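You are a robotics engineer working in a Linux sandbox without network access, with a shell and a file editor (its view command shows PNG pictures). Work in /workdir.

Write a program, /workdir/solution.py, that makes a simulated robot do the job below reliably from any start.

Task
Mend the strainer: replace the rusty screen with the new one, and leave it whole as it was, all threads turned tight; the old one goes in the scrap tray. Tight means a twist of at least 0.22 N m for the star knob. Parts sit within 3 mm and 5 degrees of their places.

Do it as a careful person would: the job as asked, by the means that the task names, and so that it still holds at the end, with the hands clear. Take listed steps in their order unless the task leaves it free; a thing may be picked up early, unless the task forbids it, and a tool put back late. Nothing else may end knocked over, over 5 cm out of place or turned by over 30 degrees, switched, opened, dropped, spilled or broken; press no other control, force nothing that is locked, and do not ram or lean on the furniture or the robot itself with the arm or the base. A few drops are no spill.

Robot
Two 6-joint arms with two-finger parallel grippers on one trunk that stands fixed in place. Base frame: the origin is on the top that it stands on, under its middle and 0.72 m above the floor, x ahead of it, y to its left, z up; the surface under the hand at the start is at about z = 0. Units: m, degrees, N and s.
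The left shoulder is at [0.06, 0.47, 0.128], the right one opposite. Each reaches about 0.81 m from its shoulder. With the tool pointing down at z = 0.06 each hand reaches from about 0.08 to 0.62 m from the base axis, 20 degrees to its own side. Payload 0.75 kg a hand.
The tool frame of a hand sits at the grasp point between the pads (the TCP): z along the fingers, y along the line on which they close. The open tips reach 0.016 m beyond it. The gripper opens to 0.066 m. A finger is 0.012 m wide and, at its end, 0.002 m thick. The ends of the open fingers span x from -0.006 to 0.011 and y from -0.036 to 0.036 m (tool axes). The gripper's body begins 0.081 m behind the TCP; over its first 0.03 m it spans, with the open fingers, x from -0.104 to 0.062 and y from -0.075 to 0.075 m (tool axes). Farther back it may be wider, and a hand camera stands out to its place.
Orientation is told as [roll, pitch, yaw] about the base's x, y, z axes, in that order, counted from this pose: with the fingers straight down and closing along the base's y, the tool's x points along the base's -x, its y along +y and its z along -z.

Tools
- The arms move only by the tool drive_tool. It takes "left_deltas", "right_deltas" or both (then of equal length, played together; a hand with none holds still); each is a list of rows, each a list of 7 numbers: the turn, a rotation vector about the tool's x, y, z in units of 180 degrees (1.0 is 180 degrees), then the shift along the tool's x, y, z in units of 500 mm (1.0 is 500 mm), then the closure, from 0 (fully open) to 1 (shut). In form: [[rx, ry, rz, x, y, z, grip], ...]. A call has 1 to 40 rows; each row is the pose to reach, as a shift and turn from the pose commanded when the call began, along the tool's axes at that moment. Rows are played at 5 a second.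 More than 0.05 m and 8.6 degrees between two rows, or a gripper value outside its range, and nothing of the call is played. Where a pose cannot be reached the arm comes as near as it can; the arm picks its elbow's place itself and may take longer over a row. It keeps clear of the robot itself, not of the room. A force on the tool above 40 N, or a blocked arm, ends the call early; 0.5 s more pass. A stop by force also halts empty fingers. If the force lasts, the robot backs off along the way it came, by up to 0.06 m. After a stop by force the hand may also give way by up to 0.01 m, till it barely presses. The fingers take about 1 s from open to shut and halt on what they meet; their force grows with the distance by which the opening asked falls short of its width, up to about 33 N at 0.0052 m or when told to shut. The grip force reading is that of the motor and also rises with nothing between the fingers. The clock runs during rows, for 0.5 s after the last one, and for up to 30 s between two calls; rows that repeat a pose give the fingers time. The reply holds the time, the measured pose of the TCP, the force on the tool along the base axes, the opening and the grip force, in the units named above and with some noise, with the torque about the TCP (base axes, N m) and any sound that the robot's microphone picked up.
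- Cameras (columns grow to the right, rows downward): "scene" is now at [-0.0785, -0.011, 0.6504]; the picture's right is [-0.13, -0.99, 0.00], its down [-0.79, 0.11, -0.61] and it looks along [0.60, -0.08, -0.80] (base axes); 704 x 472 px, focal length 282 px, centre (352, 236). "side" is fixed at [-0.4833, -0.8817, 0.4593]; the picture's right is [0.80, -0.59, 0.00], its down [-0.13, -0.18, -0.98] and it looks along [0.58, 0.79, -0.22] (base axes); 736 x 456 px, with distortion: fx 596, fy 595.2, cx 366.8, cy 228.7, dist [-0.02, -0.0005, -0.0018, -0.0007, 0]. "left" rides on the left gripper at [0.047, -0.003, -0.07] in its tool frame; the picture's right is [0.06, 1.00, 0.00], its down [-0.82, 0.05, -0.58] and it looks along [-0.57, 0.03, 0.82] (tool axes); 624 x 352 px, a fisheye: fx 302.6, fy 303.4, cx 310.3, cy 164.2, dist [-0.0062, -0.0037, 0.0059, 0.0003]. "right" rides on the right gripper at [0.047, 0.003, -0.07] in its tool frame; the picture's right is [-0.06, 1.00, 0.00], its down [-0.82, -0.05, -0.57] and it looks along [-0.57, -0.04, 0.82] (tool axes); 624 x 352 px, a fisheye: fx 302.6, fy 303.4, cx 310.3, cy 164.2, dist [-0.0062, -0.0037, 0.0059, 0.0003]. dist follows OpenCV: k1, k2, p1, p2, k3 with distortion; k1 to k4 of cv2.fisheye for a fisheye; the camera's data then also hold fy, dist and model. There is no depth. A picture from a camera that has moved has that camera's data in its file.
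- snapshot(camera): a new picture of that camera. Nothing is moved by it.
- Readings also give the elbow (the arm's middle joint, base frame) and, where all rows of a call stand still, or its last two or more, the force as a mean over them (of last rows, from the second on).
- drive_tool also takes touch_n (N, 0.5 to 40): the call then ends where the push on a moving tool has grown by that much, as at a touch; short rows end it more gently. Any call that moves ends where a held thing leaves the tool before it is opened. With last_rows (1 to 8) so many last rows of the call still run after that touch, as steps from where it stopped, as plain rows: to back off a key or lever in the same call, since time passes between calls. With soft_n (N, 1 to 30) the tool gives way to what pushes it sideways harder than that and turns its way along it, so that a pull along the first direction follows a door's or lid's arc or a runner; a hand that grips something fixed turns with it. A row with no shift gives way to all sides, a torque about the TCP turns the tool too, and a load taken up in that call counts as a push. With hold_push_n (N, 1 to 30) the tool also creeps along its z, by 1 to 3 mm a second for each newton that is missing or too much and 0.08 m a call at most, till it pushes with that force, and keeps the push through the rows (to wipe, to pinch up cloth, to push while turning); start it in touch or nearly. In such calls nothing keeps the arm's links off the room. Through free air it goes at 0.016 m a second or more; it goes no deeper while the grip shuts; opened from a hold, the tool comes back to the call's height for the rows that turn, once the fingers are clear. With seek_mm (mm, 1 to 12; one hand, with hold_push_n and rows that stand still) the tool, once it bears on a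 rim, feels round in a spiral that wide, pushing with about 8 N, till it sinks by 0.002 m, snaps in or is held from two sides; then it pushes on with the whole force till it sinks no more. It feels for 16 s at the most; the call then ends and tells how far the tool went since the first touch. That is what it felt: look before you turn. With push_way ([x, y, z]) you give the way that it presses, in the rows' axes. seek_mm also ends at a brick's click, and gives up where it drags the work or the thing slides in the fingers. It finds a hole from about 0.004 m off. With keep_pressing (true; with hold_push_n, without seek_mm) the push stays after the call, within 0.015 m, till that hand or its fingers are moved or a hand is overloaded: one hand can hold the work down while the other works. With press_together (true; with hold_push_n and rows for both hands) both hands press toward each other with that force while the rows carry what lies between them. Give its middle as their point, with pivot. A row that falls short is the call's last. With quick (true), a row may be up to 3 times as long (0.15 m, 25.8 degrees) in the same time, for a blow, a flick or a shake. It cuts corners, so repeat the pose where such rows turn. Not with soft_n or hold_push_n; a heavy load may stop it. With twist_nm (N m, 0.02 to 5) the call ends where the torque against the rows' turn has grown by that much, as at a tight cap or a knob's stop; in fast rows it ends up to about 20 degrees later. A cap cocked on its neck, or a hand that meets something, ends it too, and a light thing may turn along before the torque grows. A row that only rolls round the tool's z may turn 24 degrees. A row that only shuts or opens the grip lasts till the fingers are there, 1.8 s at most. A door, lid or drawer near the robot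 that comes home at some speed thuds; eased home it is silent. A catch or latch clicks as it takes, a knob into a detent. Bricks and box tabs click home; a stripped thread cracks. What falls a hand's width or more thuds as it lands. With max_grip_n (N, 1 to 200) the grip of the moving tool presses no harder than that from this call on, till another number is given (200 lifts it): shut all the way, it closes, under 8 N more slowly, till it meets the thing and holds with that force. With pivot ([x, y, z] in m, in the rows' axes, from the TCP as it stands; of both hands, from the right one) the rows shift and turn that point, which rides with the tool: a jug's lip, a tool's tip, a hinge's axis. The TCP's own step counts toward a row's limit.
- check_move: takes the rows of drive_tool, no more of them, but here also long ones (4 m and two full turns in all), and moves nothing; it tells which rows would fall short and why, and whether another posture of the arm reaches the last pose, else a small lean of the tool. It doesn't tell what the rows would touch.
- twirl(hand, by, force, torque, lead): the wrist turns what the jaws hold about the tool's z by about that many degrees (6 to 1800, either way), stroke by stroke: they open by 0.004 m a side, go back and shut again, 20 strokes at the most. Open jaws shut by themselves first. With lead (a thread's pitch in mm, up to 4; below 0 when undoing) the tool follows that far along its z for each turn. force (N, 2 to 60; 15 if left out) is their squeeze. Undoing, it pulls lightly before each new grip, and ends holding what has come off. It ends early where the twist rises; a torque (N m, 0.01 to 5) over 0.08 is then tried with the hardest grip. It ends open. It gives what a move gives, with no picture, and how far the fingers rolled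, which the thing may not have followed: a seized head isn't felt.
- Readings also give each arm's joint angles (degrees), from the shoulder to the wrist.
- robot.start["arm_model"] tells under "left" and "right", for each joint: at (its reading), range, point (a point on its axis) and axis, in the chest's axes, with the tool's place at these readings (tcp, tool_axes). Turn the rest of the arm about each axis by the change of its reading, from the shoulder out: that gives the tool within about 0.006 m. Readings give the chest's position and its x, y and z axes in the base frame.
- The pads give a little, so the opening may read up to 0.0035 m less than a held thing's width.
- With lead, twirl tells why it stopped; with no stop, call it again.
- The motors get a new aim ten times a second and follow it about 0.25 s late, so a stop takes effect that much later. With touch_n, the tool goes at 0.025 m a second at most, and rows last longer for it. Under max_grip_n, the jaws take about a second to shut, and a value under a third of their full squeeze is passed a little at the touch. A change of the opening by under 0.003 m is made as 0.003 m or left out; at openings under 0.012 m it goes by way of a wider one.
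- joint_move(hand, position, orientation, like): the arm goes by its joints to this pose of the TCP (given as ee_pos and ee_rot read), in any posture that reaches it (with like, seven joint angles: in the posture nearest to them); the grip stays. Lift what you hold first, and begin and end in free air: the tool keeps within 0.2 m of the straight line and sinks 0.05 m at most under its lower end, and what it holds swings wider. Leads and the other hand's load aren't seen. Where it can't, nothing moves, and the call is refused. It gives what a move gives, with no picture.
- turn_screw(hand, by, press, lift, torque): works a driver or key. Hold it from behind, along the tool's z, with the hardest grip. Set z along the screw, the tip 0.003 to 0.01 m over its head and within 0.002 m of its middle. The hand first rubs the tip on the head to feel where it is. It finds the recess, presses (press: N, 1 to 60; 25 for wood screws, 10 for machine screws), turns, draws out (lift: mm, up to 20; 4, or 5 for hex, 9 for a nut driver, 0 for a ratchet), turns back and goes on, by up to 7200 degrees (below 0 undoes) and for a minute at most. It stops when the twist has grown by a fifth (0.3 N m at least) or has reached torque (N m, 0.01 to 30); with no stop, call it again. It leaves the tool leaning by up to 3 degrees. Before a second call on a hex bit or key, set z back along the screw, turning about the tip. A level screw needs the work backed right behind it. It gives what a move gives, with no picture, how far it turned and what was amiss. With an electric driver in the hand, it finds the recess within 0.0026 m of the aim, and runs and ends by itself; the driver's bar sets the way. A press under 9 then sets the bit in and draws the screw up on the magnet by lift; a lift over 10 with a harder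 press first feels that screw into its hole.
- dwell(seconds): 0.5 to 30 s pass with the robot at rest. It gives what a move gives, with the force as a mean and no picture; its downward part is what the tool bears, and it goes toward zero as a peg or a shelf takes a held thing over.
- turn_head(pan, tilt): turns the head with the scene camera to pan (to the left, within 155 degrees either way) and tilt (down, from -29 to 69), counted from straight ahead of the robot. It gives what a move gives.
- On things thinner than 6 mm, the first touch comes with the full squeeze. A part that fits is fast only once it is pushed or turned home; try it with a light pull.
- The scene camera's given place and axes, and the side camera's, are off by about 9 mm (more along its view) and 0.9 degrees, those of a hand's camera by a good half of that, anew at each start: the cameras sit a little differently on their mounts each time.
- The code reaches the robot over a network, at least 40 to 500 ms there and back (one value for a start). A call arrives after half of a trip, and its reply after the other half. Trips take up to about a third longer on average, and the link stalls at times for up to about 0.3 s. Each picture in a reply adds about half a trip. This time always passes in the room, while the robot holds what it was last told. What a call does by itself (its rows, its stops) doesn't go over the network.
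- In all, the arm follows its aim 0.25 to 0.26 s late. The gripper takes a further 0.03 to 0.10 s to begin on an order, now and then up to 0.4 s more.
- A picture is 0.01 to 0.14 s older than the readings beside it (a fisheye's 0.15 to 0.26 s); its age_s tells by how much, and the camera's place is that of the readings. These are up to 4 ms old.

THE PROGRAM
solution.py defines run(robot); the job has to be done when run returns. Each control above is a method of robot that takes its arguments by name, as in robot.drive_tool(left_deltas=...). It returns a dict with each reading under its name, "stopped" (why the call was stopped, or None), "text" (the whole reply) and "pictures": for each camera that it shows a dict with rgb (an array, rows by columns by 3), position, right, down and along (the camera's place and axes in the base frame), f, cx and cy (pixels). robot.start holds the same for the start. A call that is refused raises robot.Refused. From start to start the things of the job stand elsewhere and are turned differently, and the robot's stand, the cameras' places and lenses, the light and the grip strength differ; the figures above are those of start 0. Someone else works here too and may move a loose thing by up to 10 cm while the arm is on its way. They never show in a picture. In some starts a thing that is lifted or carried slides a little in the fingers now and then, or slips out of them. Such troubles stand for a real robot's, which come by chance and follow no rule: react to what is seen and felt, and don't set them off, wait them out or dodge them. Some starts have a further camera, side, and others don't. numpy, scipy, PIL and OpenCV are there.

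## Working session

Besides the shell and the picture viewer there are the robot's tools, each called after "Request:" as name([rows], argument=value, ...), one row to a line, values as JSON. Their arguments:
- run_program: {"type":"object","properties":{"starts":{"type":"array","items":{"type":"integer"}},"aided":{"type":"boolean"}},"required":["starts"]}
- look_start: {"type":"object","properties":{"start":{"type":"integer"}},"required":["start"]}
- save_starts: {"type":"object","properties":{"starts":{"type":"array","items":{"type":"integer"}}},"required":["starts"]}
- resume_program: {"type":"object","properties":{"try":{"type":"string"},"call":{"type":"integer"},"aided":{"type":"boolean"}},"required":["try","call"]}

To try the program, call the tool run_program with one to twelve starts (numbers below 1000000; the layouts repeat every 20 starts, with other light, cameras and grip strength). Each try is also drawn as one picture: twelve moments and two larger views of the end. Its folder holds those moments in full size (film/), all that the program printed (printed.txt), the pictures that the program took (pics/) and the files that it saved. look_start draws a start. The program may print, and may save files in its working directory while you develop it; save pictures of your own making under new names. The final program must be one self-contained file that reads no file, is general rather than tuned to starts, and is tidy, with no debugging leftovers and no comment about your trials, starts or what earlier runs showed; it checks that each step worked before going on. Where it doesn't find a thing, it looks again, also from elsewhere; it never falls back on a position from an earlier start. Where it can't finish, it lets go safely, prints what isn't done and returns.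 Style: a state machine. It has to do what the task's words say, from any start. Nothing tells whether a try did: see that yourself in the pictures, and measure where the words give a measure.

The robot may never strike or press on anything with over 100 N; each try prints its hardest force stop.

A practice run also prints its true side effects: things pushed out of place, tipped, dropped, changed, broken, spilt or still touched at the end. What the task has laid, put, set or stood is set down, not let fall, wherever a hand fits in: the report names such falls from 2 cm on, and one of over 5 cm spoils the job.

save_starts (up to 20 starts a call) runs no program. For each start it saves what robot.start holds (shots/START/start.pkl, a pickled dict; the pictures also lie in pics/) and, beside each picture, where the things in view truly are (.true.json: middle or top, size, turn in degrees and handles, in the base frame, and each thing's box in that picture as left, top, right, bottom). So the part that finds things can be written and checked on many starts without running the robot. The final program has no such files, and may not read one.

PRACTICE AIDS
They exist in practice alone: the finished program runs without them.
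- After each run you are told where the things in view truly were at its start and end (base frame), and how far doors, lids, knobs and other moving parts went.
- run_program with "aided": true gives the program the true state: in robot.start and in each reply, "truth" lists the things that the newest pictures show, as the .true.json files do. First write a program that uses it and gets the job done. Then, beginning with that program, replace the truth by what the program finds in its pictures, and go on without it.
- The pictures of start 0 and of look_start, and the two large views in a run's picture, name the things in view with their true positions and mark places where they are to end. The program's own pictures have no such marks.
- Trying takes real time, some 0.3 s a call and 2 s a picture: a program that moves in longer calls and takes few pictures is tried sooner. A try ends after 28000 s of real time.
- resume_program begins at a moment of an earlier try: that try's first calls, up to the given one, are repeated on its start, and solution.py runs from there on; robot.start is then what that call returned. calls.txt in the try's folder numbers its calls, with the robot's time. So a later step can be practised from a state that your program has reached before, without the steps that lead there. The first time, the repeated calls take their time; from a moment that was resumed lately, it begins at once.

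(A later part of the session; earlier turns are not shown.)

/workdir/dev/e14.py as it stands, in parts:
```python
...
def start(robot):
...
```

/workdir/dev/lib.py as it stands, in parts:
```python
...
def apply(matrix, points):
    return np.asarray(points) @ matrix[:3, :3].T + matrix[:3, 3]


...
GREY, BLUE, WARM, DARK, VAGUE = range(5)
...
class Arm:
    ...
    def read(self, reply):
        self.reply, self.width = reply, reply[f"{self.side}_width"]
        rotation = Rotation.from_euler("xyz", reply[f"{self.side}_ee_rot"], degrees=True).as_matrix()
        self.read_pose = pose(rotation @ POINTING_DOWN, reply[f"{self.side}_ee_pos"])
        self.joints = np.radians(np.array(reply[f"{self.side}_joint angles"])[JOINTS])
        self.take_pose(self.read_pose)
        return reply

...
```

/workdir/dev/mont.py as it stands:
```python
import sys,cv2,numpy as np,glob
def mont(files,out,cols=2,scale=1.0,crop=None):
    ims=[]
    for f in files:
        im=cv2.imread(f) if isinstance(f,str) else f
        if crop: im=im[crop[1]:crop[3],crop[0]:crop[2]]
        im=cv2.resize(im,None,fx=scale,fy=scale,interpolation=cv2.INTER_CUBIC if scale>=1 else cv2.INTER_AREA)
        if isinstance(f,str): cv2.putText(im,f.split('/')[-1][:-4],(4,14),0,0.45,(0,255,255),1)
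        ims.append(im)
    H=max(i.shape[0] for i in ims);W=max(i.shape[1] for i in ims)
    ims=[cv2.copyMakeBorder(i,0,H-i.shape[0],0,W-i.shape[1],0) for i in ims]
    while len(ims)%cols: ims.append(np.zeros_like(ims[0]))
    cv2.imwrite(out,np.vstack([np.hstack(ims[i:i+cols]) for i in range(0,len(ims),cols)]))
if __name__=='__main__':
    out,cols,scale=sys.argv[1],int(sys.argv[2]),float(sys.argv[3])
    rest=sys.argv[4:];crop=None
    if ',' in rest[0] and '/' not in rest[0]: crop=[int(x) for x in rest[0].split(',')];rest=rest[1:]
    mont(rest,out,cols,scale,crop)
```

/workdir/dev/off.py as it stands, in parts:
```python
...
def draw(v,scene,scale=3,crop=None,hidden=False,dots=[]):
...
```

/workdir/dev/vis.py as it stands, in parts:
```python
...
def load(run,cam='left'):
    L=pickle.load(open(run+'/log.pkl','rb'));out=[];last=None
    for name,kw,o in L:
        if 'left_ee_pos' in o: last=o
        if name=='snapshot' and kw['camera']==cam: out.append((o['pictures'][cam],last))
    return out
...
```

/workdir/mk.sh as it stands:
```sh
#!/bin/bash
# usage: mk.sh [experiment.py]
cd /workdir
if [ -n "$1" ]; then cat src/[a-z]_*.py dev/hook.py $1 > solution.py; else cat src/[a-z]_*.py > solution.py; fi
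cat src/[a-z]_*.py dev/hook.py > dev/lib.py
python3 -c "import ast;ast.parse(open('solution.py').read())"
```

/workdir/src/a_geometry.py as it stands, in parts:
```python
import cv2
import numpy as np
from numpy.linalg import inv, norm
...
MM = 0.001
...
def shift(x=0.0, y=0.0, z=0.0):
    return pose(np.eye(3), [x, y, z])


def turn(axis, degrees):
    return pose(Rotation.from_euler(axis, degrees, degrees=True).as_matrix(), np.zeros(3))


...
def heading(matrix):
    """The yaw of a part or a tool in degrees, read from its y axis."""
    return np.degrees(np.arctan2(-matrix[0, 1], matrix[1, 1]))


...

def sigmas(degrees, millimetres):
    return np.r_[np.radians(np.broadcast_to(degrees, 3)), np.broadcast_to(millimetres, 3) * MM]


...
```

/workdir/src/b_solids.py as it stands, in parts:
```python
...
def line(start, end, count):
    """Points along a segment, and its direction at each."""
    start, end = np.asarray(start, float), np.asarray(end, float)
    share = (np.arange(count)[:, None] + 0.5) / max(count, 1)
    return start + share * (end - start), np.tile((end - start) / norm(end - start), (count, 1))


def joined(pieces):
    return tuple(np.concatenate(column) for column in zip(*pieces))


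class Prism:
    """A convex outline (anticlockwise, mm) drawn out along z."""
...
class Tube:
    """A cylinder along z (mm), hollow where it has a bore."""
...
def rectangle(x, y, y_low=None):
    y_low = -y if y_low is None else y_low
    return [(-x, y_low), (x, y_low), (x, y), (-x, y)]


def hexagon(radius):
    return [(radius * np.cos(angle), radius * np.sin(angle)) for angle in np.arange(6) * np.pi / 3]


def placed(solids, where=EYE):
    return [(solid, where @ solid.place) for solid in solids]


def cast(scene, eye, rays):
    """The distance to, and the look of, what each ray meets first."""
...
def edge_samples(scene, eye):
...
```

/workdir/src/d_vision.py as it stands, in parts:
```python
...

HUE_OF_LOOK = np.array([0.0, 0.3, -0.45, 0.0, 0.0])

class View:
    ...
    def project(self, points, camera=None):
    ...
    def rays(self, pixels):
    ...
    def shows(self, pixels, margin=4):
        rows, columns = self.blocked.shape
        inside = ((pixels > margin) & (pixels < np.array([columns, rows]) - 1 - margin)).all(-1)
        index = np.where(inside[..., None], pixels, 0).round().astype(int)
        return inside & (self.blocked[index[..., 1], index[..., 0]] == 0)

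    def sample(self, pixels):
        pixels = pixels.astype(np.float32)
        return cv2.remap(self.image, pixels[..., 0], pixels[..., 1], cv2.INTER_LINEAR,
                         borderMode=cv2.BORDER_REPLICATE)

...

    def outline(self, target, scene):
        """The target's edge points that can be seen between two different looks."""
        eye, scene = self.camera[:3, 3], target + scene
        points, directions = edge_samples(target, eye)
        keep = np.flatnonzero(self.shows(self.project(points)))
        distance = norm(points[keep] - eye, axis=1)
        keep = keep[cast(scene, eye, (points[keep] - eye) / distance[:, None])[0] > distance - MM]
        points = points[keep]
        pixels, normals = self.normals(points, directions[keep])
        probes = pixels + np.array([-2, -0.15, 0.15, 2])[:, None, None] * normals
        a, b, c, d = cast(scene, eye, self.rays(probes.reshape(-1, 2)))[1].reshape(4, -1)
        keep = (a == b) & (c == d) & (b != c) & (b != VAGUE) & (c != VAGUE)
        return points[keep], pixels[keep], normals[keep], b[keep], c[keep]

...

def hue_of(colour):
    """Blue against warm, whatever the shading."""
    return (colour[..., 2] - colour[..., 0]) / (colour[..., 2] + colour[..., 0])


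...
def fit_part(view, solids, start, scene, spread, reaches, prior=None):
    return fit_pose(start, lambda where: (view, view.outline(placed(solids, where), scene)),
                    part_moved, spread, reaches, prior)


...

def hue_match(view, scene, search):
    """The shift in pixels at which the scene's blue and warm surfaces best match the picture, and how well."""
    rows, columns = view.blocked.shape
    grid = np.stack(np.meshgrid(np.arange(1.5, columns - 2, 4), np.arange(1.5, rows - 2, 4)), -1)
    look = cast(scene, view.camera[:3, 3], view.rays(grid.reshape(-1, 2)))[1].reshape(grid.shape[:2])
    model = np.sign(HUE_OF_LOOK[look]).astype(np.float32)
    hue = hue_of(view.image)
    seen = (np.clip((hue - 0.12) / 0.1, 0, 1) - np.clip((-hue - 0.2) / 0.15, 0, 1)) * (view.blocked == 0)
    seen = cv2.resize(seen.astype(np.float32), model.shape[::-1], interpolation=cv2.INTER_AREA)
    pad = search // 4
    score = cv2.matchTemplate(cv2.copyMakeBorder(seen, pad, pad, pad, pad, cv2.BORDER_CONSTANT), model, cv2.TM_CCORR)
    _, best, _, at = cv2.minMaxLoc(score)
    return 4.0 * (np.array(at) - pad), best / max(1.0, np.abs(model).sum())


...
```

View /workdir/view/m2.png

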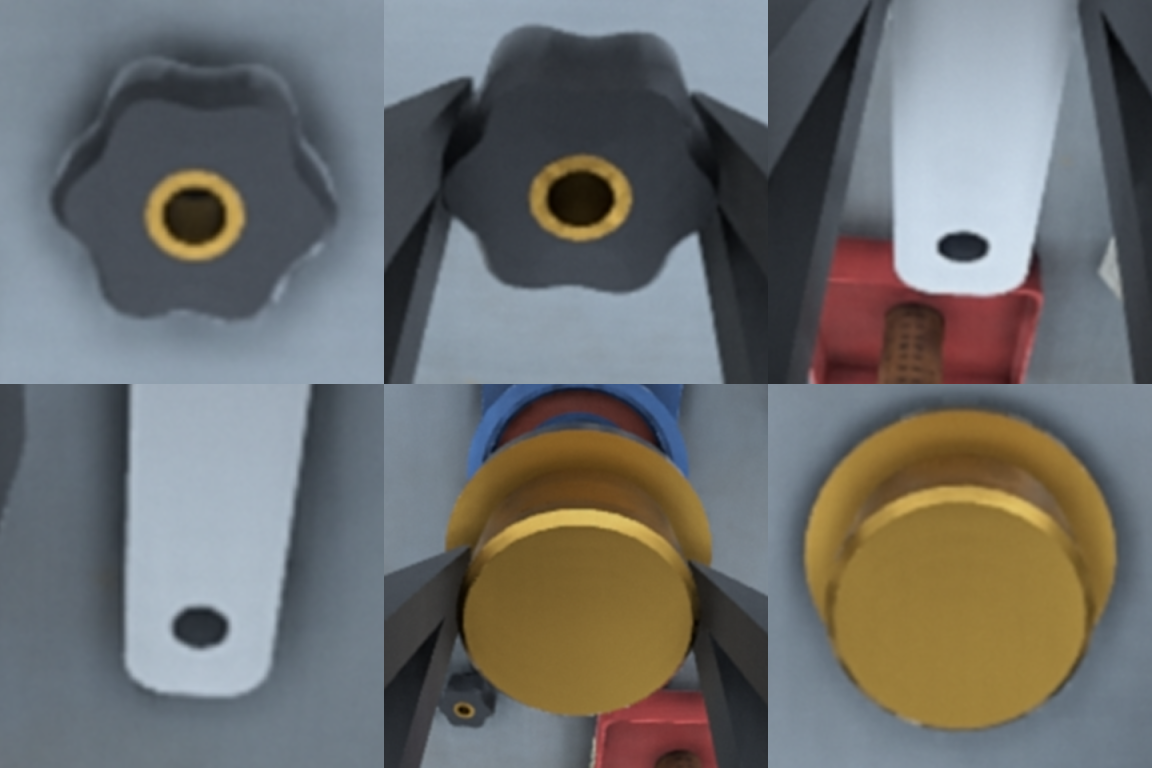

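```bash
cd /workdir; cat > src/c_parts.py <<'E'
# ---------------------------------------------------------------- the strainer and its parts

STUD_Y = 0.056


def strainer_body():
    solids = [Prism(rectangle(44.2, 58.9), 0.5, 10.3, BLUE), Tube(25, 10, 45, BLUE, density=4),
              Tube(39.7, 44.7, 62.4, BLUE, bore=34, density=72), Tube(35, 44.7, 55, BLUE, density=4),
              Tube(34.5, 55, 62.5, VAGUE, density=4)]
    for side in (turn("z", 0), turn("z", 180)):
        pipe = side @ shift(z=0.0302) @ turn("x", -90)
        solids += [Prism(hexagon(7.15), 10.3, 13.9, GREY, side @ shift(x, 0.048), 4) for x in (-0.0338, 0.0338)]
        solids += [Tube(18.15, 20, 62, BLUE, pipe), Tube(13.5, 62, 112, GREY, pipe),
                   Prism(hexagon(20.85), 85.15, 104.6, WARM, pipe, 4),
                   Prism(rectangle(10.9, 67, 36), 43, 54.8, BLUE, side),
                   Tube(8.5, 54.8, 93, VAGUE, side @ shift(y=STUD_Y), density=4),
                   Tube(4.5, 93, 121, VAGUE, side @ shift(y=STUD_Y), density=4)]
    return solids


BODY = strainer_body()
KNOB_RING = [Tube(6.28, 10, 23.1, WARM, density=20), Tube(12, 0, 23.05, GREY, density=4)]
KNOB = [Tube(6.28, 0, 23.05, WARM, density=32), Tube(15.3, 0.05, 23, DARK, density=24)] + [
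    Tube(5.5, 0.05, 23, DARK, turn("z", angle) @ shift(0.013), density=12) for angle in range(0, 360, 60)]
BAR_OUTLINE = [(12.5, 68), (9, 72), (-9, 72), (-12.5, 68), (-12.5, -68), (-9, -72), (9, -72), (12.5, -68)]
BAR = [Prism(BAR_OUTLINE, 13.9, 14, METAL)] + [
    Tube(4.6, 13.95, 14.05, DARK, shift(y=y), density=20) for y in (-STUD_Y, STUD_Y)]
COVER = [Tube(32, 0, 4, WARM, density=48), Tube(23.3, 4, 35.5, WARM, density=40), Tube(22, 35, 37, WARM, density=40)]
NEW_SCREEN = [Tube(17.5, 66.9, 67, BRIGHT, bore=15.5, density=48), Tube(17.4, 0, 66.9, GREY, bore=15.6, density=4),
              Tube(15.6, 25, 66.9, DARK, bore=15.5, density=4)]
RUSTY_SCREEN = [Tube(17.5, 0, 67, WARM)]
TRAY = [Prism(rectangle(65, 75), 0, 30, WARM, spacing=10)]
LEAFLET = [Prism([(96.5, 0), (0, 265), (-96.5, 0)], -210, 210, BRIGHT, turn("x", 90), 12)]


def finger_edges(width):
    """Points on the fingers' outline in the tool frame, with directions that keep the finger on one side."""
    pieces = []
    for side in (-1, 1):
        near, far, root, corner, back = (np.array([x, side * (width / 2 / MM + y), z]) * MM for x, y, z in (
            (4.87, 0, 16), (-1.19, 0, 16), (-15.51, 3.92, -25), (8.68, 2.08, 16), (13.99, 13.2, -10)))
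        for a, b, count in ((back, corner, 16), (near, far, 8), (far, root, 24)):
            points, directions = line(a + (b - a) / 10, b - (b - a) / 10, count)
            pieces.append((points, directions * side))
    return joined(pieces)


E
python3 - <<'E'
p='/workdir/src/d_vision.py'; s=open(p).read()
s=s.replace("HUE_OF_LOOK = np.array([0.0, 0.3, -0.45, 0.0, 0.0])","HUE_OF_LOOK = np.array([0.0, 0.3, -0.45, 0.0, 0.0, 0.0, 0.0])\nLIGHT_OF_LOOK = np.array([0, 0, 0, -1, 1, 0, 0])")
a=s.index("    def outline(self, target, scene):"); b=s.index("def hue_of(colour):")
s=s[:a]+'''    def outline(self, target, scene, room=2.0, only_shown=True):
        """The target's edge points that can be seen between two different looks, each some pixels wide."""
        eye, scene = self.camera[:3, 3], target + scene
        points, directions = edge_samples(target, eye)
        keep = np.flatnonzero(self.shows(self.project(points)) | (not only_shown))
        distance = norm(points[keep] - eye, axis=1)
        keep = keep[cast(scene, eye, (points[keep] - eye) / distance[:, None])[0] > distance - MM]
        points = points[keep]
        pixels, normals = self.normals(points, directions[keep])
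        probes = pixels + np.array([-room, -0.15, 0.15, room])[:, None, None] * normals
        a, b, c, d = cast(scene, eye, self.rays(probes.reshape(-1, 2)))[1].reshape(4, -1)
        keep = (a == b) & (c == d) & (b != c) & (b != VAGUE) & (c != VAGUE)
        return points[keep], pixels[keep], normals[keep], b[keep], c[keep]

    def find_edges(self, pixels, normals, before, after, reach):
        """How far along each normal the look turns from before to after, and where it does at all."""
        side = 4
        steps, rows = np.arange(-reach - 2, reach + 2.01, 0.5), np.arange(len(pixels))
        colour = self.sample(pixels[:, None] + steps[:, None] * normals[:, None])
        light, hue = colour[..., 0] + colour[..., 2], hue_of(colour)
        first, second = HUE_OF_LOOK[before][:, None], HUE_OF_LOOK[after][:, None]
        by_hue, brighter = first != second, np.sign(LIGHT_OF_LOOK[after] - LIGHT_OF_LOOK[before])[:, None]
        signal = np.where(by_hue, (hue - first) / np.where(by_hue, second - first, 1), np.log(light))
        low, high = signal[:, :-2 * side], signal[:, 2 * side:]
        rising = np.where(by_hue, 1, np.where(brighter == 0, np.sign(high - low), brighter))
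        misfit = (0.7 * np.maximum(0, low - 0.3) + 0.7 * np.maximum(0, 0.6 - high)
                  + np.maximum(0, -0.4 - low) * (first == 0) + np.maximum(0, high - 1.4) * (second == 0))
        score = np.where(by_hue, np.minimum(high, 1.2) - np.maximum(low, -0.2) - misfit,
                         np.minimum((high - low) * rising, 1))
        steep = np.minimum((signal[:, side + 1:1 - side] - signal[:, side - 1:-1 - side]) * rising, 0.6)
        best = np.argmax(score + 0.5 * steep - 0.25 * np.abs(steps[side:-side]) / reach, axis=1)
        window = rows[:, None], best[:, None] + np.arange(2 * side + 1)
        hue, light = hue[window], light[window]
        ends = light[:, [0, -1]]
        half_hue = (hue[:, [0, -1]] * ends).sum(1, keepdims=True) / ends.sum(1, keepdims=True)
        level = np.where(by_hue, (hue - half_hue) * np.sign(second - first),
                         (light - ends.mean(1, keepdims=True)) * rising[rows, best][:, None])
        crossing = (level[:, :-1] <= 0) & (level[:, 1:] > 0)
        at = np.argmax(crossing * (10 - np.abs(np.arange(2 * side) - side + 0.5)), axis=1)
        found = crossing[rows, at] & (score[rows, best] > np.where(by_hue[:, 0], 0.3, 0.12))
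        share = level[rows, at] / np.where(found, level[rows, at] - level[rows, at + 1], 1)
        return steps[best + at] + 0.5 * share, found

    def hide(self, scene, margin=5):
        """A copy of this view with the solids blocked out."""
        view = copy.copy(self)
        mask = np.zeros_like(self.blocked)
        for piece in scene:
            points = edge_samples([piece], self.camera[:3, 3])[0]
            ahead = points[(points - self.camera[:3, 3]) @ self.camera[:3, 2] > 0.01]
            if len(ahead) > 2:
                cv2.fillConvexPoly(mask, cv2.convexHull(self.project(ahead).round().astype(np.int32)), 1)
        view.blocked = self.blocked | cv2.dilate(mask, np.ones((margin, margin), np.uint8))
        return view

    def slopes(self, blur):
        """The directions in which light and hue rise; of length 1 at a clear edge and 0 on plain ground."""
        fields = []
        for channel in (np.log(self.image[..., 0] + self.image[..., 2]), hue_of(self.image)):
            slope = np.dstack(np.gradient(cv2.GaussianBlur(channel, (0, 0), blur))[::-1])
            fields.append(slope / np.hypot(norm(slope, axis=2, keepdims=True), 0.035 / blur))
        return (np.dstack(fields) * (self.blocked == 0)[..., None]).astype(np.float32)


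'''+s[b:]
s=s.replace("def hue_match(view, scene, search):",'''def search(view, solids, postures, centre, radius, blur=1.2):
    """Slide solids over the table round a centre. Gives (score, pose) for the best places, the best first."""
    eye, field, matches = view.camera[:3, 3], view.slopes(blur), []
    distance = norm(eye - centre)
    step, tile = 1.2 * blur * distance / view.focal[0], min(0.2 * distance, 2 * radius)
    shifts = disc(tile * 0.72, step)
    for middle in centre + disc(radius, tile):
        if not view.shows(view.project(middle + disc(tile, tile / 2)), 0).any():
            continue
        for posture in postures:
            where = shift(*middle) @ posture
            points, _, normals, before, after = view.outline(placed(solids, where), [], 0.3, False)
            if len(points) < 12:
                continue
            keep = slice(None, None, 1 + len(points) // 120)
            points, normals, before, after = points[keep], normals[keep], before[keep], after[keep]
            pixels = view.project(points + shifts[:, None]).astype(np.float32)
            seen = cv2.remap(field, pixels[..., 0], pixels[..., 1], cv2.INTER_LINEAR)
            bluer = np.sign(HUE_OF_LOOK[after] - HUE_OF_LOOK[before])
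            brighter = np.sign(LIGHT_OF_LOOK[after] - LIGHT_OF_LOOK[before])
            slope = np.where(bluer[:, None] != 0, seen[..., 2:], seen[..., :2])
            across = slope[..., 0] * normals[:, 0] + slope[..., 1] * normals[:, 1]
            along = slope[..., 0] * normals[:, 1] - slope[..., 1] * normals[:, 0]
            sign = np.where(bluer != 0, bluer, brighter)
            scores = (np.where(sign == 0, np.abs(across), across * sign) - 0.5 * np.abs(along)).mean(1)
            matches.append((scores.max(), shift(*shifts[scores.argmax()]) @ where))
    return sorted(matches, key=lambda match: -match[0])


def hue_match(view, scene, search):''')
open(p,'w').write(s)
p='/workdir/src/a_geometry.py'; s=open(p).read()
s=s.replace("import cv2\n","import copy\n\nimport cv2\n")
s=s.replace("def sigmas(",'''def disc(radius, step):
    """Level offsets on a square grid within a radius."""
    axis = np.arange(-int(radius / step), int(radius / step) + 1) * step
    grid = np.stack(np.meshgrid(axis, axis, [0.0]), -1).reshape(-1, 3)
    return grid[norm(grid, axis=1) <= radius + 1e-9]


def sigmas(''')
open(p,'w').write(s)
E
./mk.sh dev/x1.py
cat > dev/t21.py <<'E'
import sys,time; sys.path.insert(0,'/workdir/dev')
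from off import *
V=pickle.load(open('/workdir/dev/V15.pkl','rb'))
def T(v,name,k=0):
    t=[t for t in v.truth if t['name']==name and 'centre' in t]
    return [(np.array(x['centre'])-[.2,0,0],x['yaw'],x['tilt']) for x in t]
ims=[]
for i,name,sol,yaws,c in ((258,'strainer cover',COVER,[0],(-.09,.13)),(314,'strainer cover',COVER,[0],(-.09,.13)),(319,'strainer cover',COVER,[0],(-.09,.13)),(285,'new screen',NEW_SCREEN,[0],(.03,.28)),(289,'new screen',NEW_SCREEN,[0],(.03,.28)),(293,'new screen',NEW_SCREEN,[0],(.03,.28)),
   (240,'clamp bar',BAR,range(0,180,4),(.11,.1)),(314,'clamp bar',BAR,range(0,180,4),(.11,.1)),(321,'clamp bar',BAR,range(0,180,4),(.11,.1)),(335,'clamp bar',BAR,range(0,180,4),(.11,.1)),(339,'clamp bar',BAR,range(0,180,4),(.11,.1)),(346,'clamp bar',BAR,range(0,180,4),(.11,.1)),(371,'star knob',KNOB,range(0,60,10),(-.08,.24)),(376,'star knob',KNOB,range(0,60,10),(-.08,.24)),(285,'star knob',KNOB,range(0,60,10),(-.08,.24))):
    v=V[i]; t0=time.time()
    m=search(v.hide(placed(BODY)),sol,[turn('z',y) for y in yaws],np.array([*c,0])+[.01,.02,0],0.05)
    t1=time.time()
    f=fit_part(v,sol,m[0][1],placed(BODY),sigmas([.2,.2,5],[4,4,.3]),(6,4,2,2))
    far=[x[0] for x in m if norm(x[1][:2,3]-m[0][1][:2,3])>.02]
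    print(i,name,'score %.2f next %.2f t %.1f'%(m[0][0],far[0],t1-t0),(m[0][1][:2,3]*1e3).round(1),'fit',(f.where[:3,3]*1e3).round(1),round(heading(f.where),1),f.agreeing,round(f.share,2),[(a[0][:2]*1e3,a[1]) for a in T(v,name)][:2])
    o=v.outline(placed(sol,f.where),placed(BODY))[1]; c=np.clip(o.mean(0).astype(int),[120,120],[504,232])
    ims.append(draw(v,[],2,(c[0]-120,c[1]-120,c[0]+120,c[1]+120),dots=o))
mont(ims,'view/m2.png',5,0.6)
E
python3 dev/t21.py
```

```text
Traceback (most recent call last):
  File "/workdir/dev/t21.py", line 15, in <module>
    print(i,name,'score %.2f next %.2f t %.1f'%(m[0][0],far[0],t1-t0),(m[0][1][:2,3]*1e3).round(1),'fit',(f.where[:3,3]*1e3).round(1),round(heading(f.where),1),f.agreeing,round(f.share,2),[(a[0][:2]*1e3,a[1]) for a in T(v,name)][:2])
                                                        ~~~^^^
IndexError: list index out of range
```

View /workdir/view/m2.png

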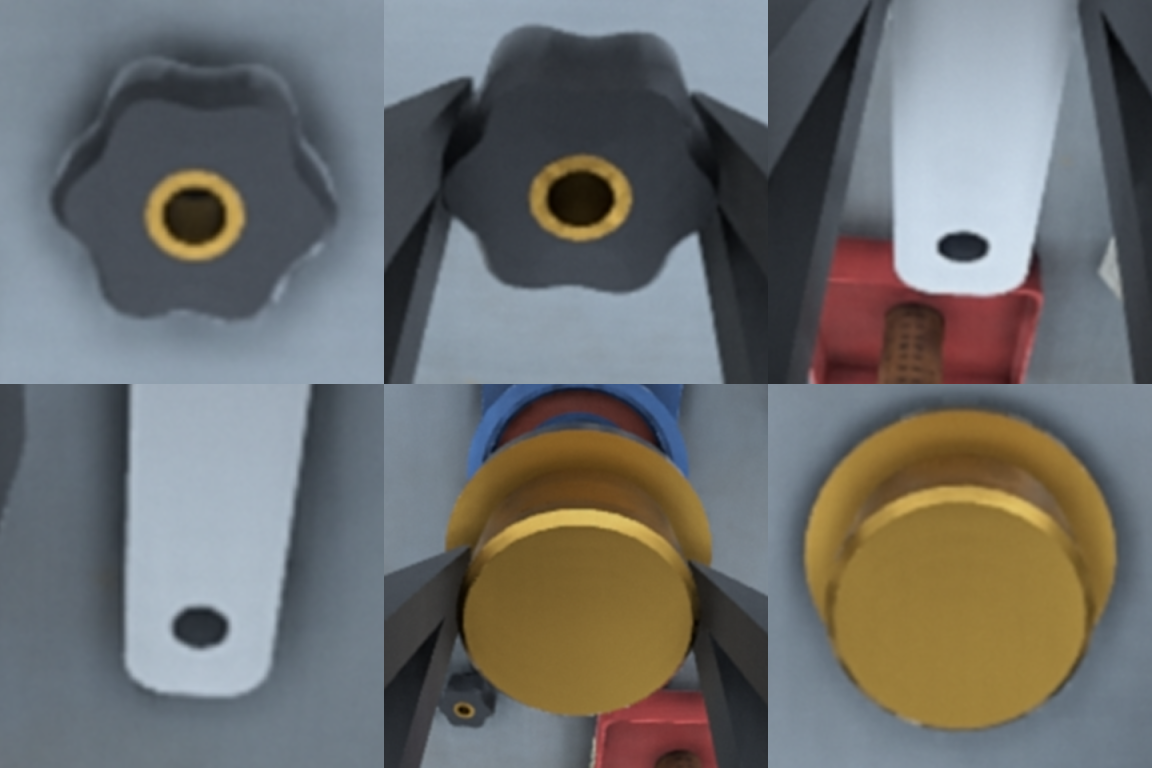

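```bash
cd /workdir; sed -i 's/for middle in centre + disc(radius, tile):/for middle in centre + disc(radius + 0.4 * tile, tile):/' src/d_vision.py; ./mk.sh dev/x1.py; sed -i 's/>.02\]$/>.02]+[0]/' dev/t21.py; python3 dev/t21.py
```

```text
258 strainer cover score 0.93 next 0.12 t 0.2 [-87.2 128.5] fit [-87.5 129.2   0. ] -0.0 69 0.9 [(array([-88., 129.]), -91.0)]
314 strainer cover score 0.89 next 0.15 t 0.4 [-88.  128.9] fit [-87.9 128.9  -0.8] -0.0 50 0.66 [(array([-88., 129.]), -91.0)]
319 strainer cover score 0.71 next 0.14 t 0.7 [-88.3 129.5] fit [-87.9 129.4  -0.5] -0.0 45 0.69 [(array([-88., 129.]), -91.0)]
285 new screen score 0.69 next 0.06 t 0.3 [ 32.1 284.2] fit [ 32.6 284.3   0.4] -0.0 200 0.88 [(array([ 32., 284.]), 98.0)]
289 new screen score 0.67 next 0.10 t 0.4 [ 33.  284.1] fit [ 32.7 284.8   0.9] 0.0 183 0.83 [(array([ 32., 284.]), 98.0)]
293 new screen score 0.26 next 0.10 t 0.5 [ 33.7 284.6] fit [ 33.4 284.7   0.5] 0.0 67 0.68 [(array([ 33., 284.]), 98.0)]
240 clamp bar score 0.59 next 0.36 t 19.0 [110.8  98.1] fit [111.1  98.4   0.3] -0.6 142 1.0 [(array([111.,  98.]), -91.0)]
314 clamp bar score 0.42 next 0.33 t 10.4 [111.2  97.2] fit [110.9  97.7   0. ] -0.6 108 1.0 [(array([111.,  98.]), -91.0)]
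321 clamp bar score 0.63 next 0.46 t 10.2 [110.5  99.3] fit [110.3  98.9   0.1] -0.8 156 1.0 [(array([111.,  98.]), -91.0)]
335 clamp bar score 0.91 next 0.36 t 18.7 [111.   98.9] fit [110.9  98.7   0.1] -0.5 218 1.0 [(array([111.,  98.]), -91.0)]
339 clamp bar score 0.62 next 0.34 t 25.0 [110.1  99.6] fit [110.4  99.8  -0. ] -0.5 144 0.97 [(array([111.,  98.]), -91.0)]
346 clamp bar score 0.52 next 0.38 t 45.0 [109.9  99.4] fit [110.   99.8   0.5] -0.5 116 0.98 [(array([110.,  99.]), -90.0)]
371 star knob score 0.65 next 0.08 t 2.6 [-78.7 237.6] fit [-78.2 237.7  -0. ] 29.8 55 0.65 [(array([-78., 238.]), 0.0), (array([ -59., -158.]), 88.0)]
376 star knob score 0.55 next 0.07 t 4.0 [-78.8 239.2] fit [-78.1 238.9  -0.1] 29.1 44 0.69 [(array([-78., 239.]), 0.0), (array([ -59., -158.]), 88.0)]
285 star knob score 0.77 next 0.24 t 1.1 [-77.2 238.5] fit [-77.4 238.    0. ] 31.6 77 0.94 [(array([-78., 238.]), 0.0), (array([ -59., -158.]), 88.0)]
```

View /workdir/view/m2.png

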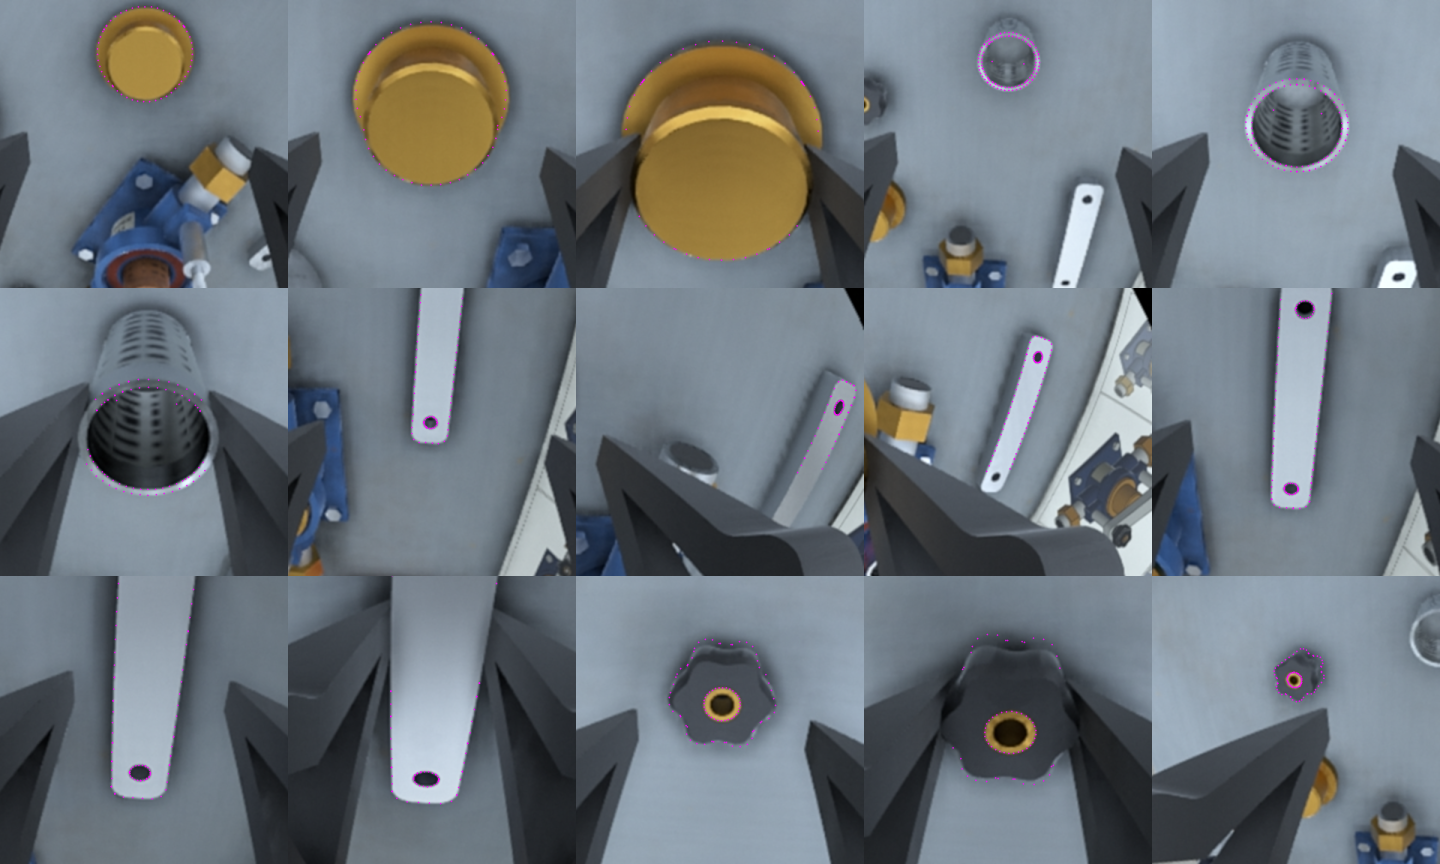

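```bash
cd /workdir; cat > dev/t22.py <<'E'
import sys,time; sys.path.insert(0,'/workdir/dev')
from off import *
V=pickle.load(open('/workdir/dev/V15.pkl','rb'))
def resid(sol,start,ids,scene=[]):
  for i in ids:
    v=V[i]
    f=fit_part(v,sol,start,scene,sigmas([.05,.05,5],[4,4,.05]),(6,4,2,2))
    p,px,n,b,a=v.outline(placed(sol,f.where),scene)
    off,found=v.find_edges(px,n,b,a,6)
    loc=apply(inv(f.where),p); out=np.where(b==GREY,-1,1)*off*norm(p-v.camera[:3,3],axis=1)/302*1e3
    eye=apply(inv(f.where),v.camera[:3,3]); c=(loc[:,:2]@eye[:2])/norm(loc[:,:2],axis=1)/norm(eye[:2])
    key=np.c_[np.round(norm(loc[:,:2],axis=1)*1e3/3)*3,np.round(loc[:,2]*1e3),np.round(c*1.4)]
    print(i,(f.where[:2,3]*1e3).round(1),f.agreeing,round(f.share,2),' '.join('r%d z%d c%d:%.2f(%d)'%(*k,np.median(out[m]),m.sum()) for k in np.unique(key,axis=0) for m in [(key==k).all(1)&found] if m.sum()>2))
COV=[Tube(32, 3.5, 4, WARM, density=48), Tube(23.3, 4, 35.5, WARM, density=40), Tube(22, 35, 37, WARM, density=40)]
resid(COV,shift(-.088,.129),(258,314,319,285,260,262))
KN=[Tube(6.28, 0, 23.05, WARM, density=32), Tube(15.3, 3, 23, DARK, density=24)] + [Tube(5.5, 3, 23, DARK, turn("z", angle) @ shift(0.013), density=12) for angle in range(0, 360, 60)]
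resid(KN,shift(-.078,.238)@turn('z',30),(371,376,285,289))
E
python3 dev/t22.py
```

```text
258 [-87.6 129.2] 94 0.89 r24 z36 c-1:-0.46(14) r33 z4 c-1:0.98(8) r33 z4 c0:0.55(24) r33 z4 c1:0.02(60)
314 [-87.8 128.8] 65 0.68 r24 z36 c-1:-0.70(15) r24 z36 c0:-0.26(6) r33 z3 c1:-0.18(14) r33 z4 c0:1.05(11) r33 z4 c1:0.18(48)
319 [-87.9 129.6] 51 0.68 r21 z37 c-1:-0.17(9) r24 z36 c-1:-0.23(8) r33 z4 c0:1.13(4) r33 z4 c1:-0.03(53)
285 [-88.3 129.2] 34 0.85 r24 z36 c0:-0.39(4) r33 z3 c1:0.42(4) r33 z4 c0:-0.06(21) r33 z4 c1:0.12(4)Traceback (most recent call last):
  File "/workdir/dev/t22.py", line 15, in <module>
    resid(COV,shift(-.088,.129),(258,314,319,285,260,262))
    ~~~~~^^^^^^^^^^^^^^^^^^^^^^^^^^^^^^^^^^^^^^^^^^^^^^^^^
  File "/workdir/dev/t22.py", line 9, in resid
    off,found=v.find_edges(px,n,b,a,6)
              ~~~~~~~~~~~~^^^^^^^^^^^^
  File "/workdir/dev/lib.py", line 341, in find_edges
    colour = self.sample(pixels[:, None] + steps[:, None] * normals[:, None])
  File "/workdir/dev/lib.py", line 305, in sample
    return cv2.remap(self.image, pixels[..., 0], pixels[..., 1], cv2.INTER_LINEAR,
           ~~~~~~~~~^^^^^^^^^^^^^^^^^^^^^^^^^^^^^^^^^^^^^^^^^^^^^^^^^^^^^^^^^^^^^^
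                     borderMode=cv2.BORDER_REPLICATE)
                     ^^^^^^^^^^^^^^^^^^^^^^^^^^^^^^^^
cv2.error: OpenCV(4.12.0) /io/opencv/modules/imgproc/src/imgwarp.cpp:1703: error: (-215:Assertion failed) !_map1.empty() in function 'remap'
```

```bash
cd /workdir; cat > dev/t23.py <<'E'
import sys,time; sys.path.insert(0,'/workdir/dev')
from off import *
from scipy.optimize import least_squares
V=pickle.load(open('/workdir/dev/V15.pkl','rb'))
def tune(make,x0,cases,sig):
    x=np.array(x0,float); poses=[c[1] for c in cases]
    for it in range(4):
        obs=[]
        for k,(i,st,scene) in enumerate(cases):
            v=V[i]; sol=make(x); f=fit_part(v,sol,poses[k],scene,sigmas([.05,.05,5],[4,4,.3]),(4,2,2),st); poses[k]=f.where
            p,px,n,b,a=v.outline(placed(sol,f.where),scene); off,found=v.find_edges(px,n,b,a,5)
            allp=edge_samples(placed(sol,f.where),v.camera[:3,3])[0]
            idx=np.array([np.argmin(norm(allp-q,axis=1)) for q in p])
            obs.append((v,f.where,idx[found],(px+off[:,None]*n)[found],n[found]))
            if it in(0,3): print(i,f.agreeing,round(f.share,2),(f.where[:3,3]*1e3).round(1),end=' | ')
        if it in (0,3): print()
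        def res(z):
            sol=make(z[:len(x)]); r=[(z[:len(x)]-x0)/sig]
            for k,(v,w,idx,q,n) in enumerate(obs):
                d=z[len(x)+3*k:][:3]; r.append(d/[3,3,.3])
                pts=edge_samples(placed(sol,shift(*d*1e-3)@w),v.camera[:3,3])[0][idx]
                r.append(((v.project(pts)-q)*n).sum(1)/.5)
            return np.concatenate(r)
        x=least_squares(res,np.r_[x,np.zeros(3*len(obs))],loss='cauchy',diff_step=None).x[:len(x)]
    print(x)
tune(lambda x:[Tube(x[0], x[1], x[2], WARM, density=48), Tube(x[3], 4, x[4], WARM, density=40), Tube(x[5], 35, 37, WARM, density=40)],[32.5,2,4,23.3,35.5,22],
  [(i,shift(-.088,.129),[]) for i in (258,314,319,285)],1.5)
tune(lambda x:[Tube(x[0], 0, 23.05, WARM, density=32), Tube(x[1], x[4], x[5], DARK, density=24)] + [Tube(x[2], x[4], x[5], DARK, turn("z", angle) @ shift(x[3]*1e-3), density=12) for angle in range(0, 360, 60)],[6.28,15.3,5.5,13,3,22.8],
  [(i,shift(-.078,.238)@turn('z',30),[]) for i in (371,376,285,289)],np.array([1,1,1,1,3,.01]))
tune(lambda x:[Tube(x[0], 66.9, 67, BRIGHT, bore=x[1], density=48), Tube(x[0]-.1, 0, 66.9, GREY, bore=x[1]+.1, density=4),Tube(x[1]+.1, 25, 66.9, DARK, bore=x[1], density=4)],[17.5,15.5],
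  [(i,shift(.032,.284),[]) for i in (285,289,293)],1.)
v=V[321]; w=V[319].tool; 
mont([draw(V[319],[],3,(190,10,430,250)),draw(V[285],[],8,(170,130,260,220)),draw(V[295],[],3,(190,10,430,250)),draw(V[380],[],3,(190,10,430,250))],'view/m2.png',4,.5)
E
python3 dev/t23.py
```

```text
258 69 0.87 [-87.2 128.6  -0.1] | 314 47 0.59 [-87.8 128.2  -0.7] | 319 47 0.73 [-87.8 128.8  -1. ] | 285 32 0.94 [-89.  128.6   0. ] | 
258 112 1.0 [-87.9 129.7  -0.1] | 314 108 1.0 [-87.8 129.4  -0.5] | 319 86 1.0 [-87.9 130.   -0.2] | 285 38 0.84 [-86.3 132.7  -0. ] | 
[31.75 10.46 10.46 23.22 35.58 22.36]
371 44 0.57 [-78.  237.8  -0.1] | 376 35 0.67 [-78.3 238.9   0.1] | 285 70 0.84 [-77.6 238.    0. ] | 289 23 0.85 [-77.5 238.2   0.1] | 
371 44 0.67 [-78.1 237.7   0.1] | 376 38 0.79 [-77.8 238.9  -0.5] | 285 77 0.93 [-77.8 237.7   0.1] | 289 21 0.84 [-78.3 237.6   0. ] | 
[ 6.44 15.02  5.05 12.75 -2.06 22.8 ]
285 200 0.88 [ 32.6 284.4   0.4] | 289 183 0.83 [ 32.7 284.8   0.9] | 293 66 0.67 [ 33.5 284.9   0.5] | 
285 218 0.96 [ 32.6 284.2   0.1] | 289 183 0.83 [ 32.7 284.4   0.2] | 293 66 0.69 [ 33.5 284.9   0.4] | 
[17.76 15.49]
```

```bash
cd /workdir; cat > dev/t24.py <<'E'
import sys,time; sys.path.insert(0,'/workdir/dev')
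from off import *
V=pickle.load(open('/workdir/dev/V15.pkl','rb'))
ims=[]
for name,p,r in (('cov',(-.088,.129,.015),.045),('knob',(-.078,.238,.01),.03),('knob',(-.059,-.158,.01),.03)):
  c=[]
  for i,v in V.items():
    if name=='cov' and not 257<i<318: continue
    if name=='knob' and not 208<i<372: continue
    u=v.project(np.array(p)); d=v.camera[:3,3]-p
    if v.shows(u,20): c.append((d[2]/norm(d),i,u,r/norm(d)*302))
  for k,i,u,h in sorted(c,key=lambda x:x[0])[:4]:
    M=np.array([[150/h,0,150-u[0]*150/h],[0,150/h,150-u[1]*150/h]])
    im=cv2.warpAffine(V[i].rgb[...,::-1],M,(300,300),flags=cv2.INTER_CUBIC); cv2.putText(im,'%d %d'%(i,np.degrees(np.arccos(k))),(5,20),0,.6,(0,255,255),1); ims.append(im)
mont(ims,'view/m2.png',6,.8)
E
python3 dev/t24.py
```

```text
(no output)
```

View /workdir/view/m2.png

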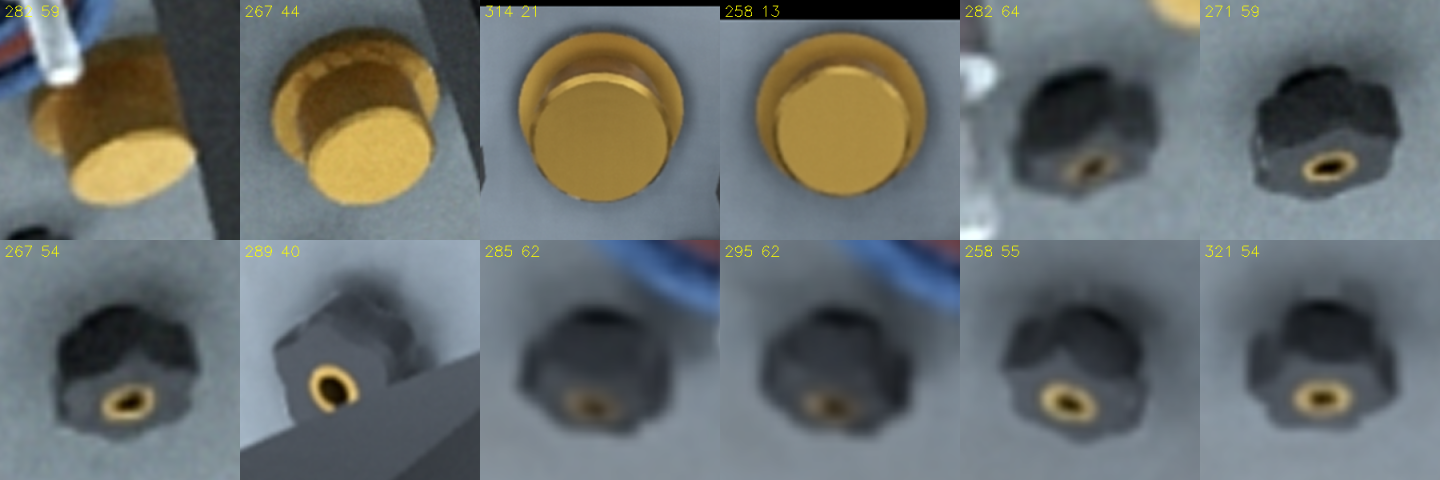

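```bash
cd /workdir; python3 - <<'E'
s=open('dev/t23.py').read()
s=s[:s.index("tune(lambda x:[Tube(x[0], x[1], x[2], WARM")]
s+='''
tune(lambda x:[Tube(x[0], 9.5, x[1], WARM, density=48),Tube(x[2], 0, 9.6, WARM, density=48), Tube(x[3], 10, x[4], WARM, density=40), Tube(x[5], 35, 37, WARM, density=40)],[31.75,10.5,29,23.3,35.5,22],
  [(i,shift(-.088,.129),[]) for i in (258,314,319,267)],1.5)
tune(lambda x:[Tube(x[0], 0, 23.05, WARM, density=32), Tube(x[5],0.05,12,DARK,density=16),Tube(x[1], x[4], 23, DARK, density=24)] + [Tube(x[2], x[4], 23, DARK, turn("z", angle) @ shift(x[3]*1e-3), density=12) for angle in range(0, 360, 60)],[6.28,15.3,5.5,13,9,11],
  [(i,shift(-.078,.238)@turn('z',30),[]) for i in (371,376,285,289)]+[(i,shift(-.059,-.158),[]) for i in (267,271)],np.array([1,1,1,1,3,2]))
'''
open('dev/t23.py','w').write(s)
E
python3 dev/t23.py
```

```text
258 87 1.0 [-88.  129.7  -0.1] | 314 79 1.0 [-87.8 129.4  -0.5] | 319 66 1.0 [-87.9 130.    0. ] | 267 67 0.99 [-87.3 127.2   0.2] | 
258 113 1.0 [-87.8 129.5  -0.2] | 314 105 1.0 [-87.8 129.1  -0.4] | 319 85 1.0 [-87.9 129.8   0.1] | 267 77 1.0 [-87.6 128.2   0.2] | 
[31.92  9.57 30.19 23.18 35.19 21.84]
371 53 0.6 [-77.7 237.8  -0.3] | 376 41 0.66 [-77.9 238.9  -0.3] | 285 69 0.8 [-78.  237.8  -0.1] | 289 26 0.9 [-78.4 237.6  -0. ] | Traceback (most recent call last):
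  File "/workdir/dev/t23.py", line 29, in <module>
    tune(lambda x:[Tube(x[0], 0, 23.05, WARM, density=32), Tube(x[5],0.05,12,DARK,density=16),Tube(x[1], x[4], 23, DARK, density=24)] + [Tube(x[2], x[4], 23, DARK, turn("z", angle) @ shift(x[3]*1e-3), density=12) for angle in range(0, 360, 60)],[6.28,15.3,5.5,13,9,11],
    ~~~~^^^^^^^^^^^^^^^^^^^^^^^^^^^^^^^^^^^^^^^^^^^^^^^^^^^^^^^^^^^^^^^^^^^^^^^^^^^^^^^^^^^^^^^^^^^^^^^^^^^^^^^^^^^^^^^^^^^^^^^^^^^^^^^^^^^^^^^^^^^^^^^^^^^^^^^^^^^^^^^^^^^^^^^^^^^^^^^^^^^^^^^^^^^^^^^^^^^^^^^^^^^^^^^^^^^^^^^^^^^^^^^^^^^^^^^^^^^^^^^^^^^^^^^^^^^^^^^^^^^^^
      [(i,shift(-.078,.238)@turn('z',30),[]) for i in (371,376,285,289)]+[(i,shift(-.059,-.158),[]) for i in (267,271)],np.array([1,1,1,1,3,2]))
      ^^^^^^^^^^^^^^^^^^^^^^^^^^^^^^^^^^^^^^^^^^^^^^^^^^^^^^^^^^^^^^^^^^^^^^^^^^^^^^^^^^^^^^^^^^^^^^^^^^^^^^^^^^^^^^^^^^^^^^^^^^^^^^^^^^^^^^^^^^
  File "/workdir/dev/t23.py", line 11, in tune
    p,px,n,b,a=v.outline(placed(sol,f.where),scene); off,found=v.find_edges(px,n,b,a,5)
                                                               ~~~~~~~~~~~~^^^^^^^^^^^^
  File "/workdir/dev/lib.py", line 341, in find_edges
    colour = self.sample(pixels[:, None] + steps[:, None] * normals[:, None])
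  File "/workdir/dev/lib.py", line 305, in sample
    return cv2.remap(self.image, pixels[..., 0], pixels[..., 1], cv2.INTER_LINEAR,
           ~~~~~~~~~^^^^^^^^^^^^^^^^^^^^^^^^^^^^^^^^^^^^^^^^^^^^^^^^^^^^^^^^^^^^^^
                     borderMode=cv2.BORDER_REPLICATE)
                     ^^^^^^^^^^^^^^^^^^^^^^^^^^^^^^^^
cv2.error: OpenCV(4.12.0) /io/opencv/modules/imgproc/src/imgwarp.cpp:1703: error: (-215:Assertion failed) !_map1.empty() in function 'remap'
```

```bash
cd /workdir; python3 - <<'E'
import pickle
for s in range(20):
    st=pickle.load(open(f'shots/{s}/start.pkl','rb'))
    p=st['pictures']
    print(s,[(k,v['rgb'].shape[:2],round(v['f']),v.get('model'),v.get('dist') if k=='scene' else '') for k,v in p.items() if k in('scene','left')],p['scene']['position'],st['head pan, tilt'])
E
grep -l turn_head runs/*/calls.txt; grep -h turn_head runs/*/calls.txt | head
```

```text
0 [('scene', (472, 704), 282, None, None), ('left', (352, 624), 303, 'fisheye', '')] [-0.0785 -0.011   0.6504] [-7.7, 52.7]
1 [('scene', (472, 704), 336, None, None), ('left', (352, 624), 303, 'fisheye', '')] [-0.096   0.008   0.6332] [7.2, 66.1]
2 [('scene', (472, 704), 314, None, None), ('left', (352, 624), 303, 'fisheye', '')] [-0.0866  0.0108  0.6415] [8.4, 59.2]
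3 [('scene', (472, 704), 264, None, None), ('left', (352, 624), 303, 'fisheye', '')] [-0.0929  0.0082  0.6357] [7.0, 64.0]
4 [('scene', (472, 704), 277, None, None), ('left', (352, 624), 303, 'fisheye', '')] [-0.0925  0.0024  0.6356] [2.1, 64.0]
5 [('scene', (472, 704), 310, None, None), ('left', (352, 624), 303, 'fisheye', '')] [-0.0937  0.0044  0.6348] [3.8, 64.7]
6 [('scene', (472, 704), 264, None, None), ('left', (352, 624), 303, 'fisheye', '')] [-0.0831  0.0048  0.6445] [3.6, 56.9]
7 [('scene', (472, 704), 279, None, None), ('left', (352, 624), 303, 'fisheye', '')] [-0.089  -0.0247  0.6426] [-19.2, 58.4]
8 [('scene', (472, 704), 327, None, None), ('left', (352, 624), 303, 'fisheye', '')] [-0.0756 -0.0099  0.654 ] [-6.7, 50.2]
9 [('scene', (472, 704), 296, None, None), ('left', (352, 624), 303, 'fisheye', '')] [-0.0863  0.0296  0.6471] [21.9, 55.0]
10 [('scene', (472, 704), 348, None, None), ('left', (352, 624), 303, 'fisheye', '')] [-0.0919 -0.0152  0.6375] [-12.6, 62.4]
11 [('scene', (472, 704), 346, None, None), ('left', (352, 624), 303, 'fisheye', '')] [-0.0937  0.0027  0.6345] [2.3, 64.9]
12 [('scene', (472, 704), 339, None, None), ('left', (352, 624), 303, 'fisheye', '')] [-0.0819  0.0029  0.6458] [2.1, 56.0]
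13 [('scene', (472, 704), 282, None, None), ('left', (352, 624), 303, 'fisheye', '')] [-0.1025 -0.0187  0.6302] [-18.0, 68.8]
14 [('scene', (472, 704), 277, None, None), ('left', (352, 624), 303, 'fisheye', '')] [-0.0979 -0.016   0.6328] [-14.5, 66.4]
15 [('scene', (472, 704), 274, None, None), ('left', (352, 624), 303, 'fisheye', '')] [-0.1004 -0.0152  0.6309] [-14.3, 68.1]
16 [('scene', (472, 704), 296, None, None), ('left', (352, 624), 303, 'fisheye', '')] [-0.0876  0.0023  0.64  ] [1.8, 60.4]
17 [('scene', (472, 704), 302, None, None), ('left', (352, 624), 303, 'fisheye', '')] [-0.0933 -0.0149  0.6363] [-12.6, 63.4]
18 [('scene', (472, 704), 333, None, None), ('left', (352, 624), 303, 'fisheye', '')] [-0.0982 -0.0123  0.632 ] [-11.2, 67.1]
19 [('scene', (472, 704), 270, None, None), ('left', (352, 624), 303, 'fisheye', '')] [-0.088   0.0167  0.6414] [13.1, 59.3]
```

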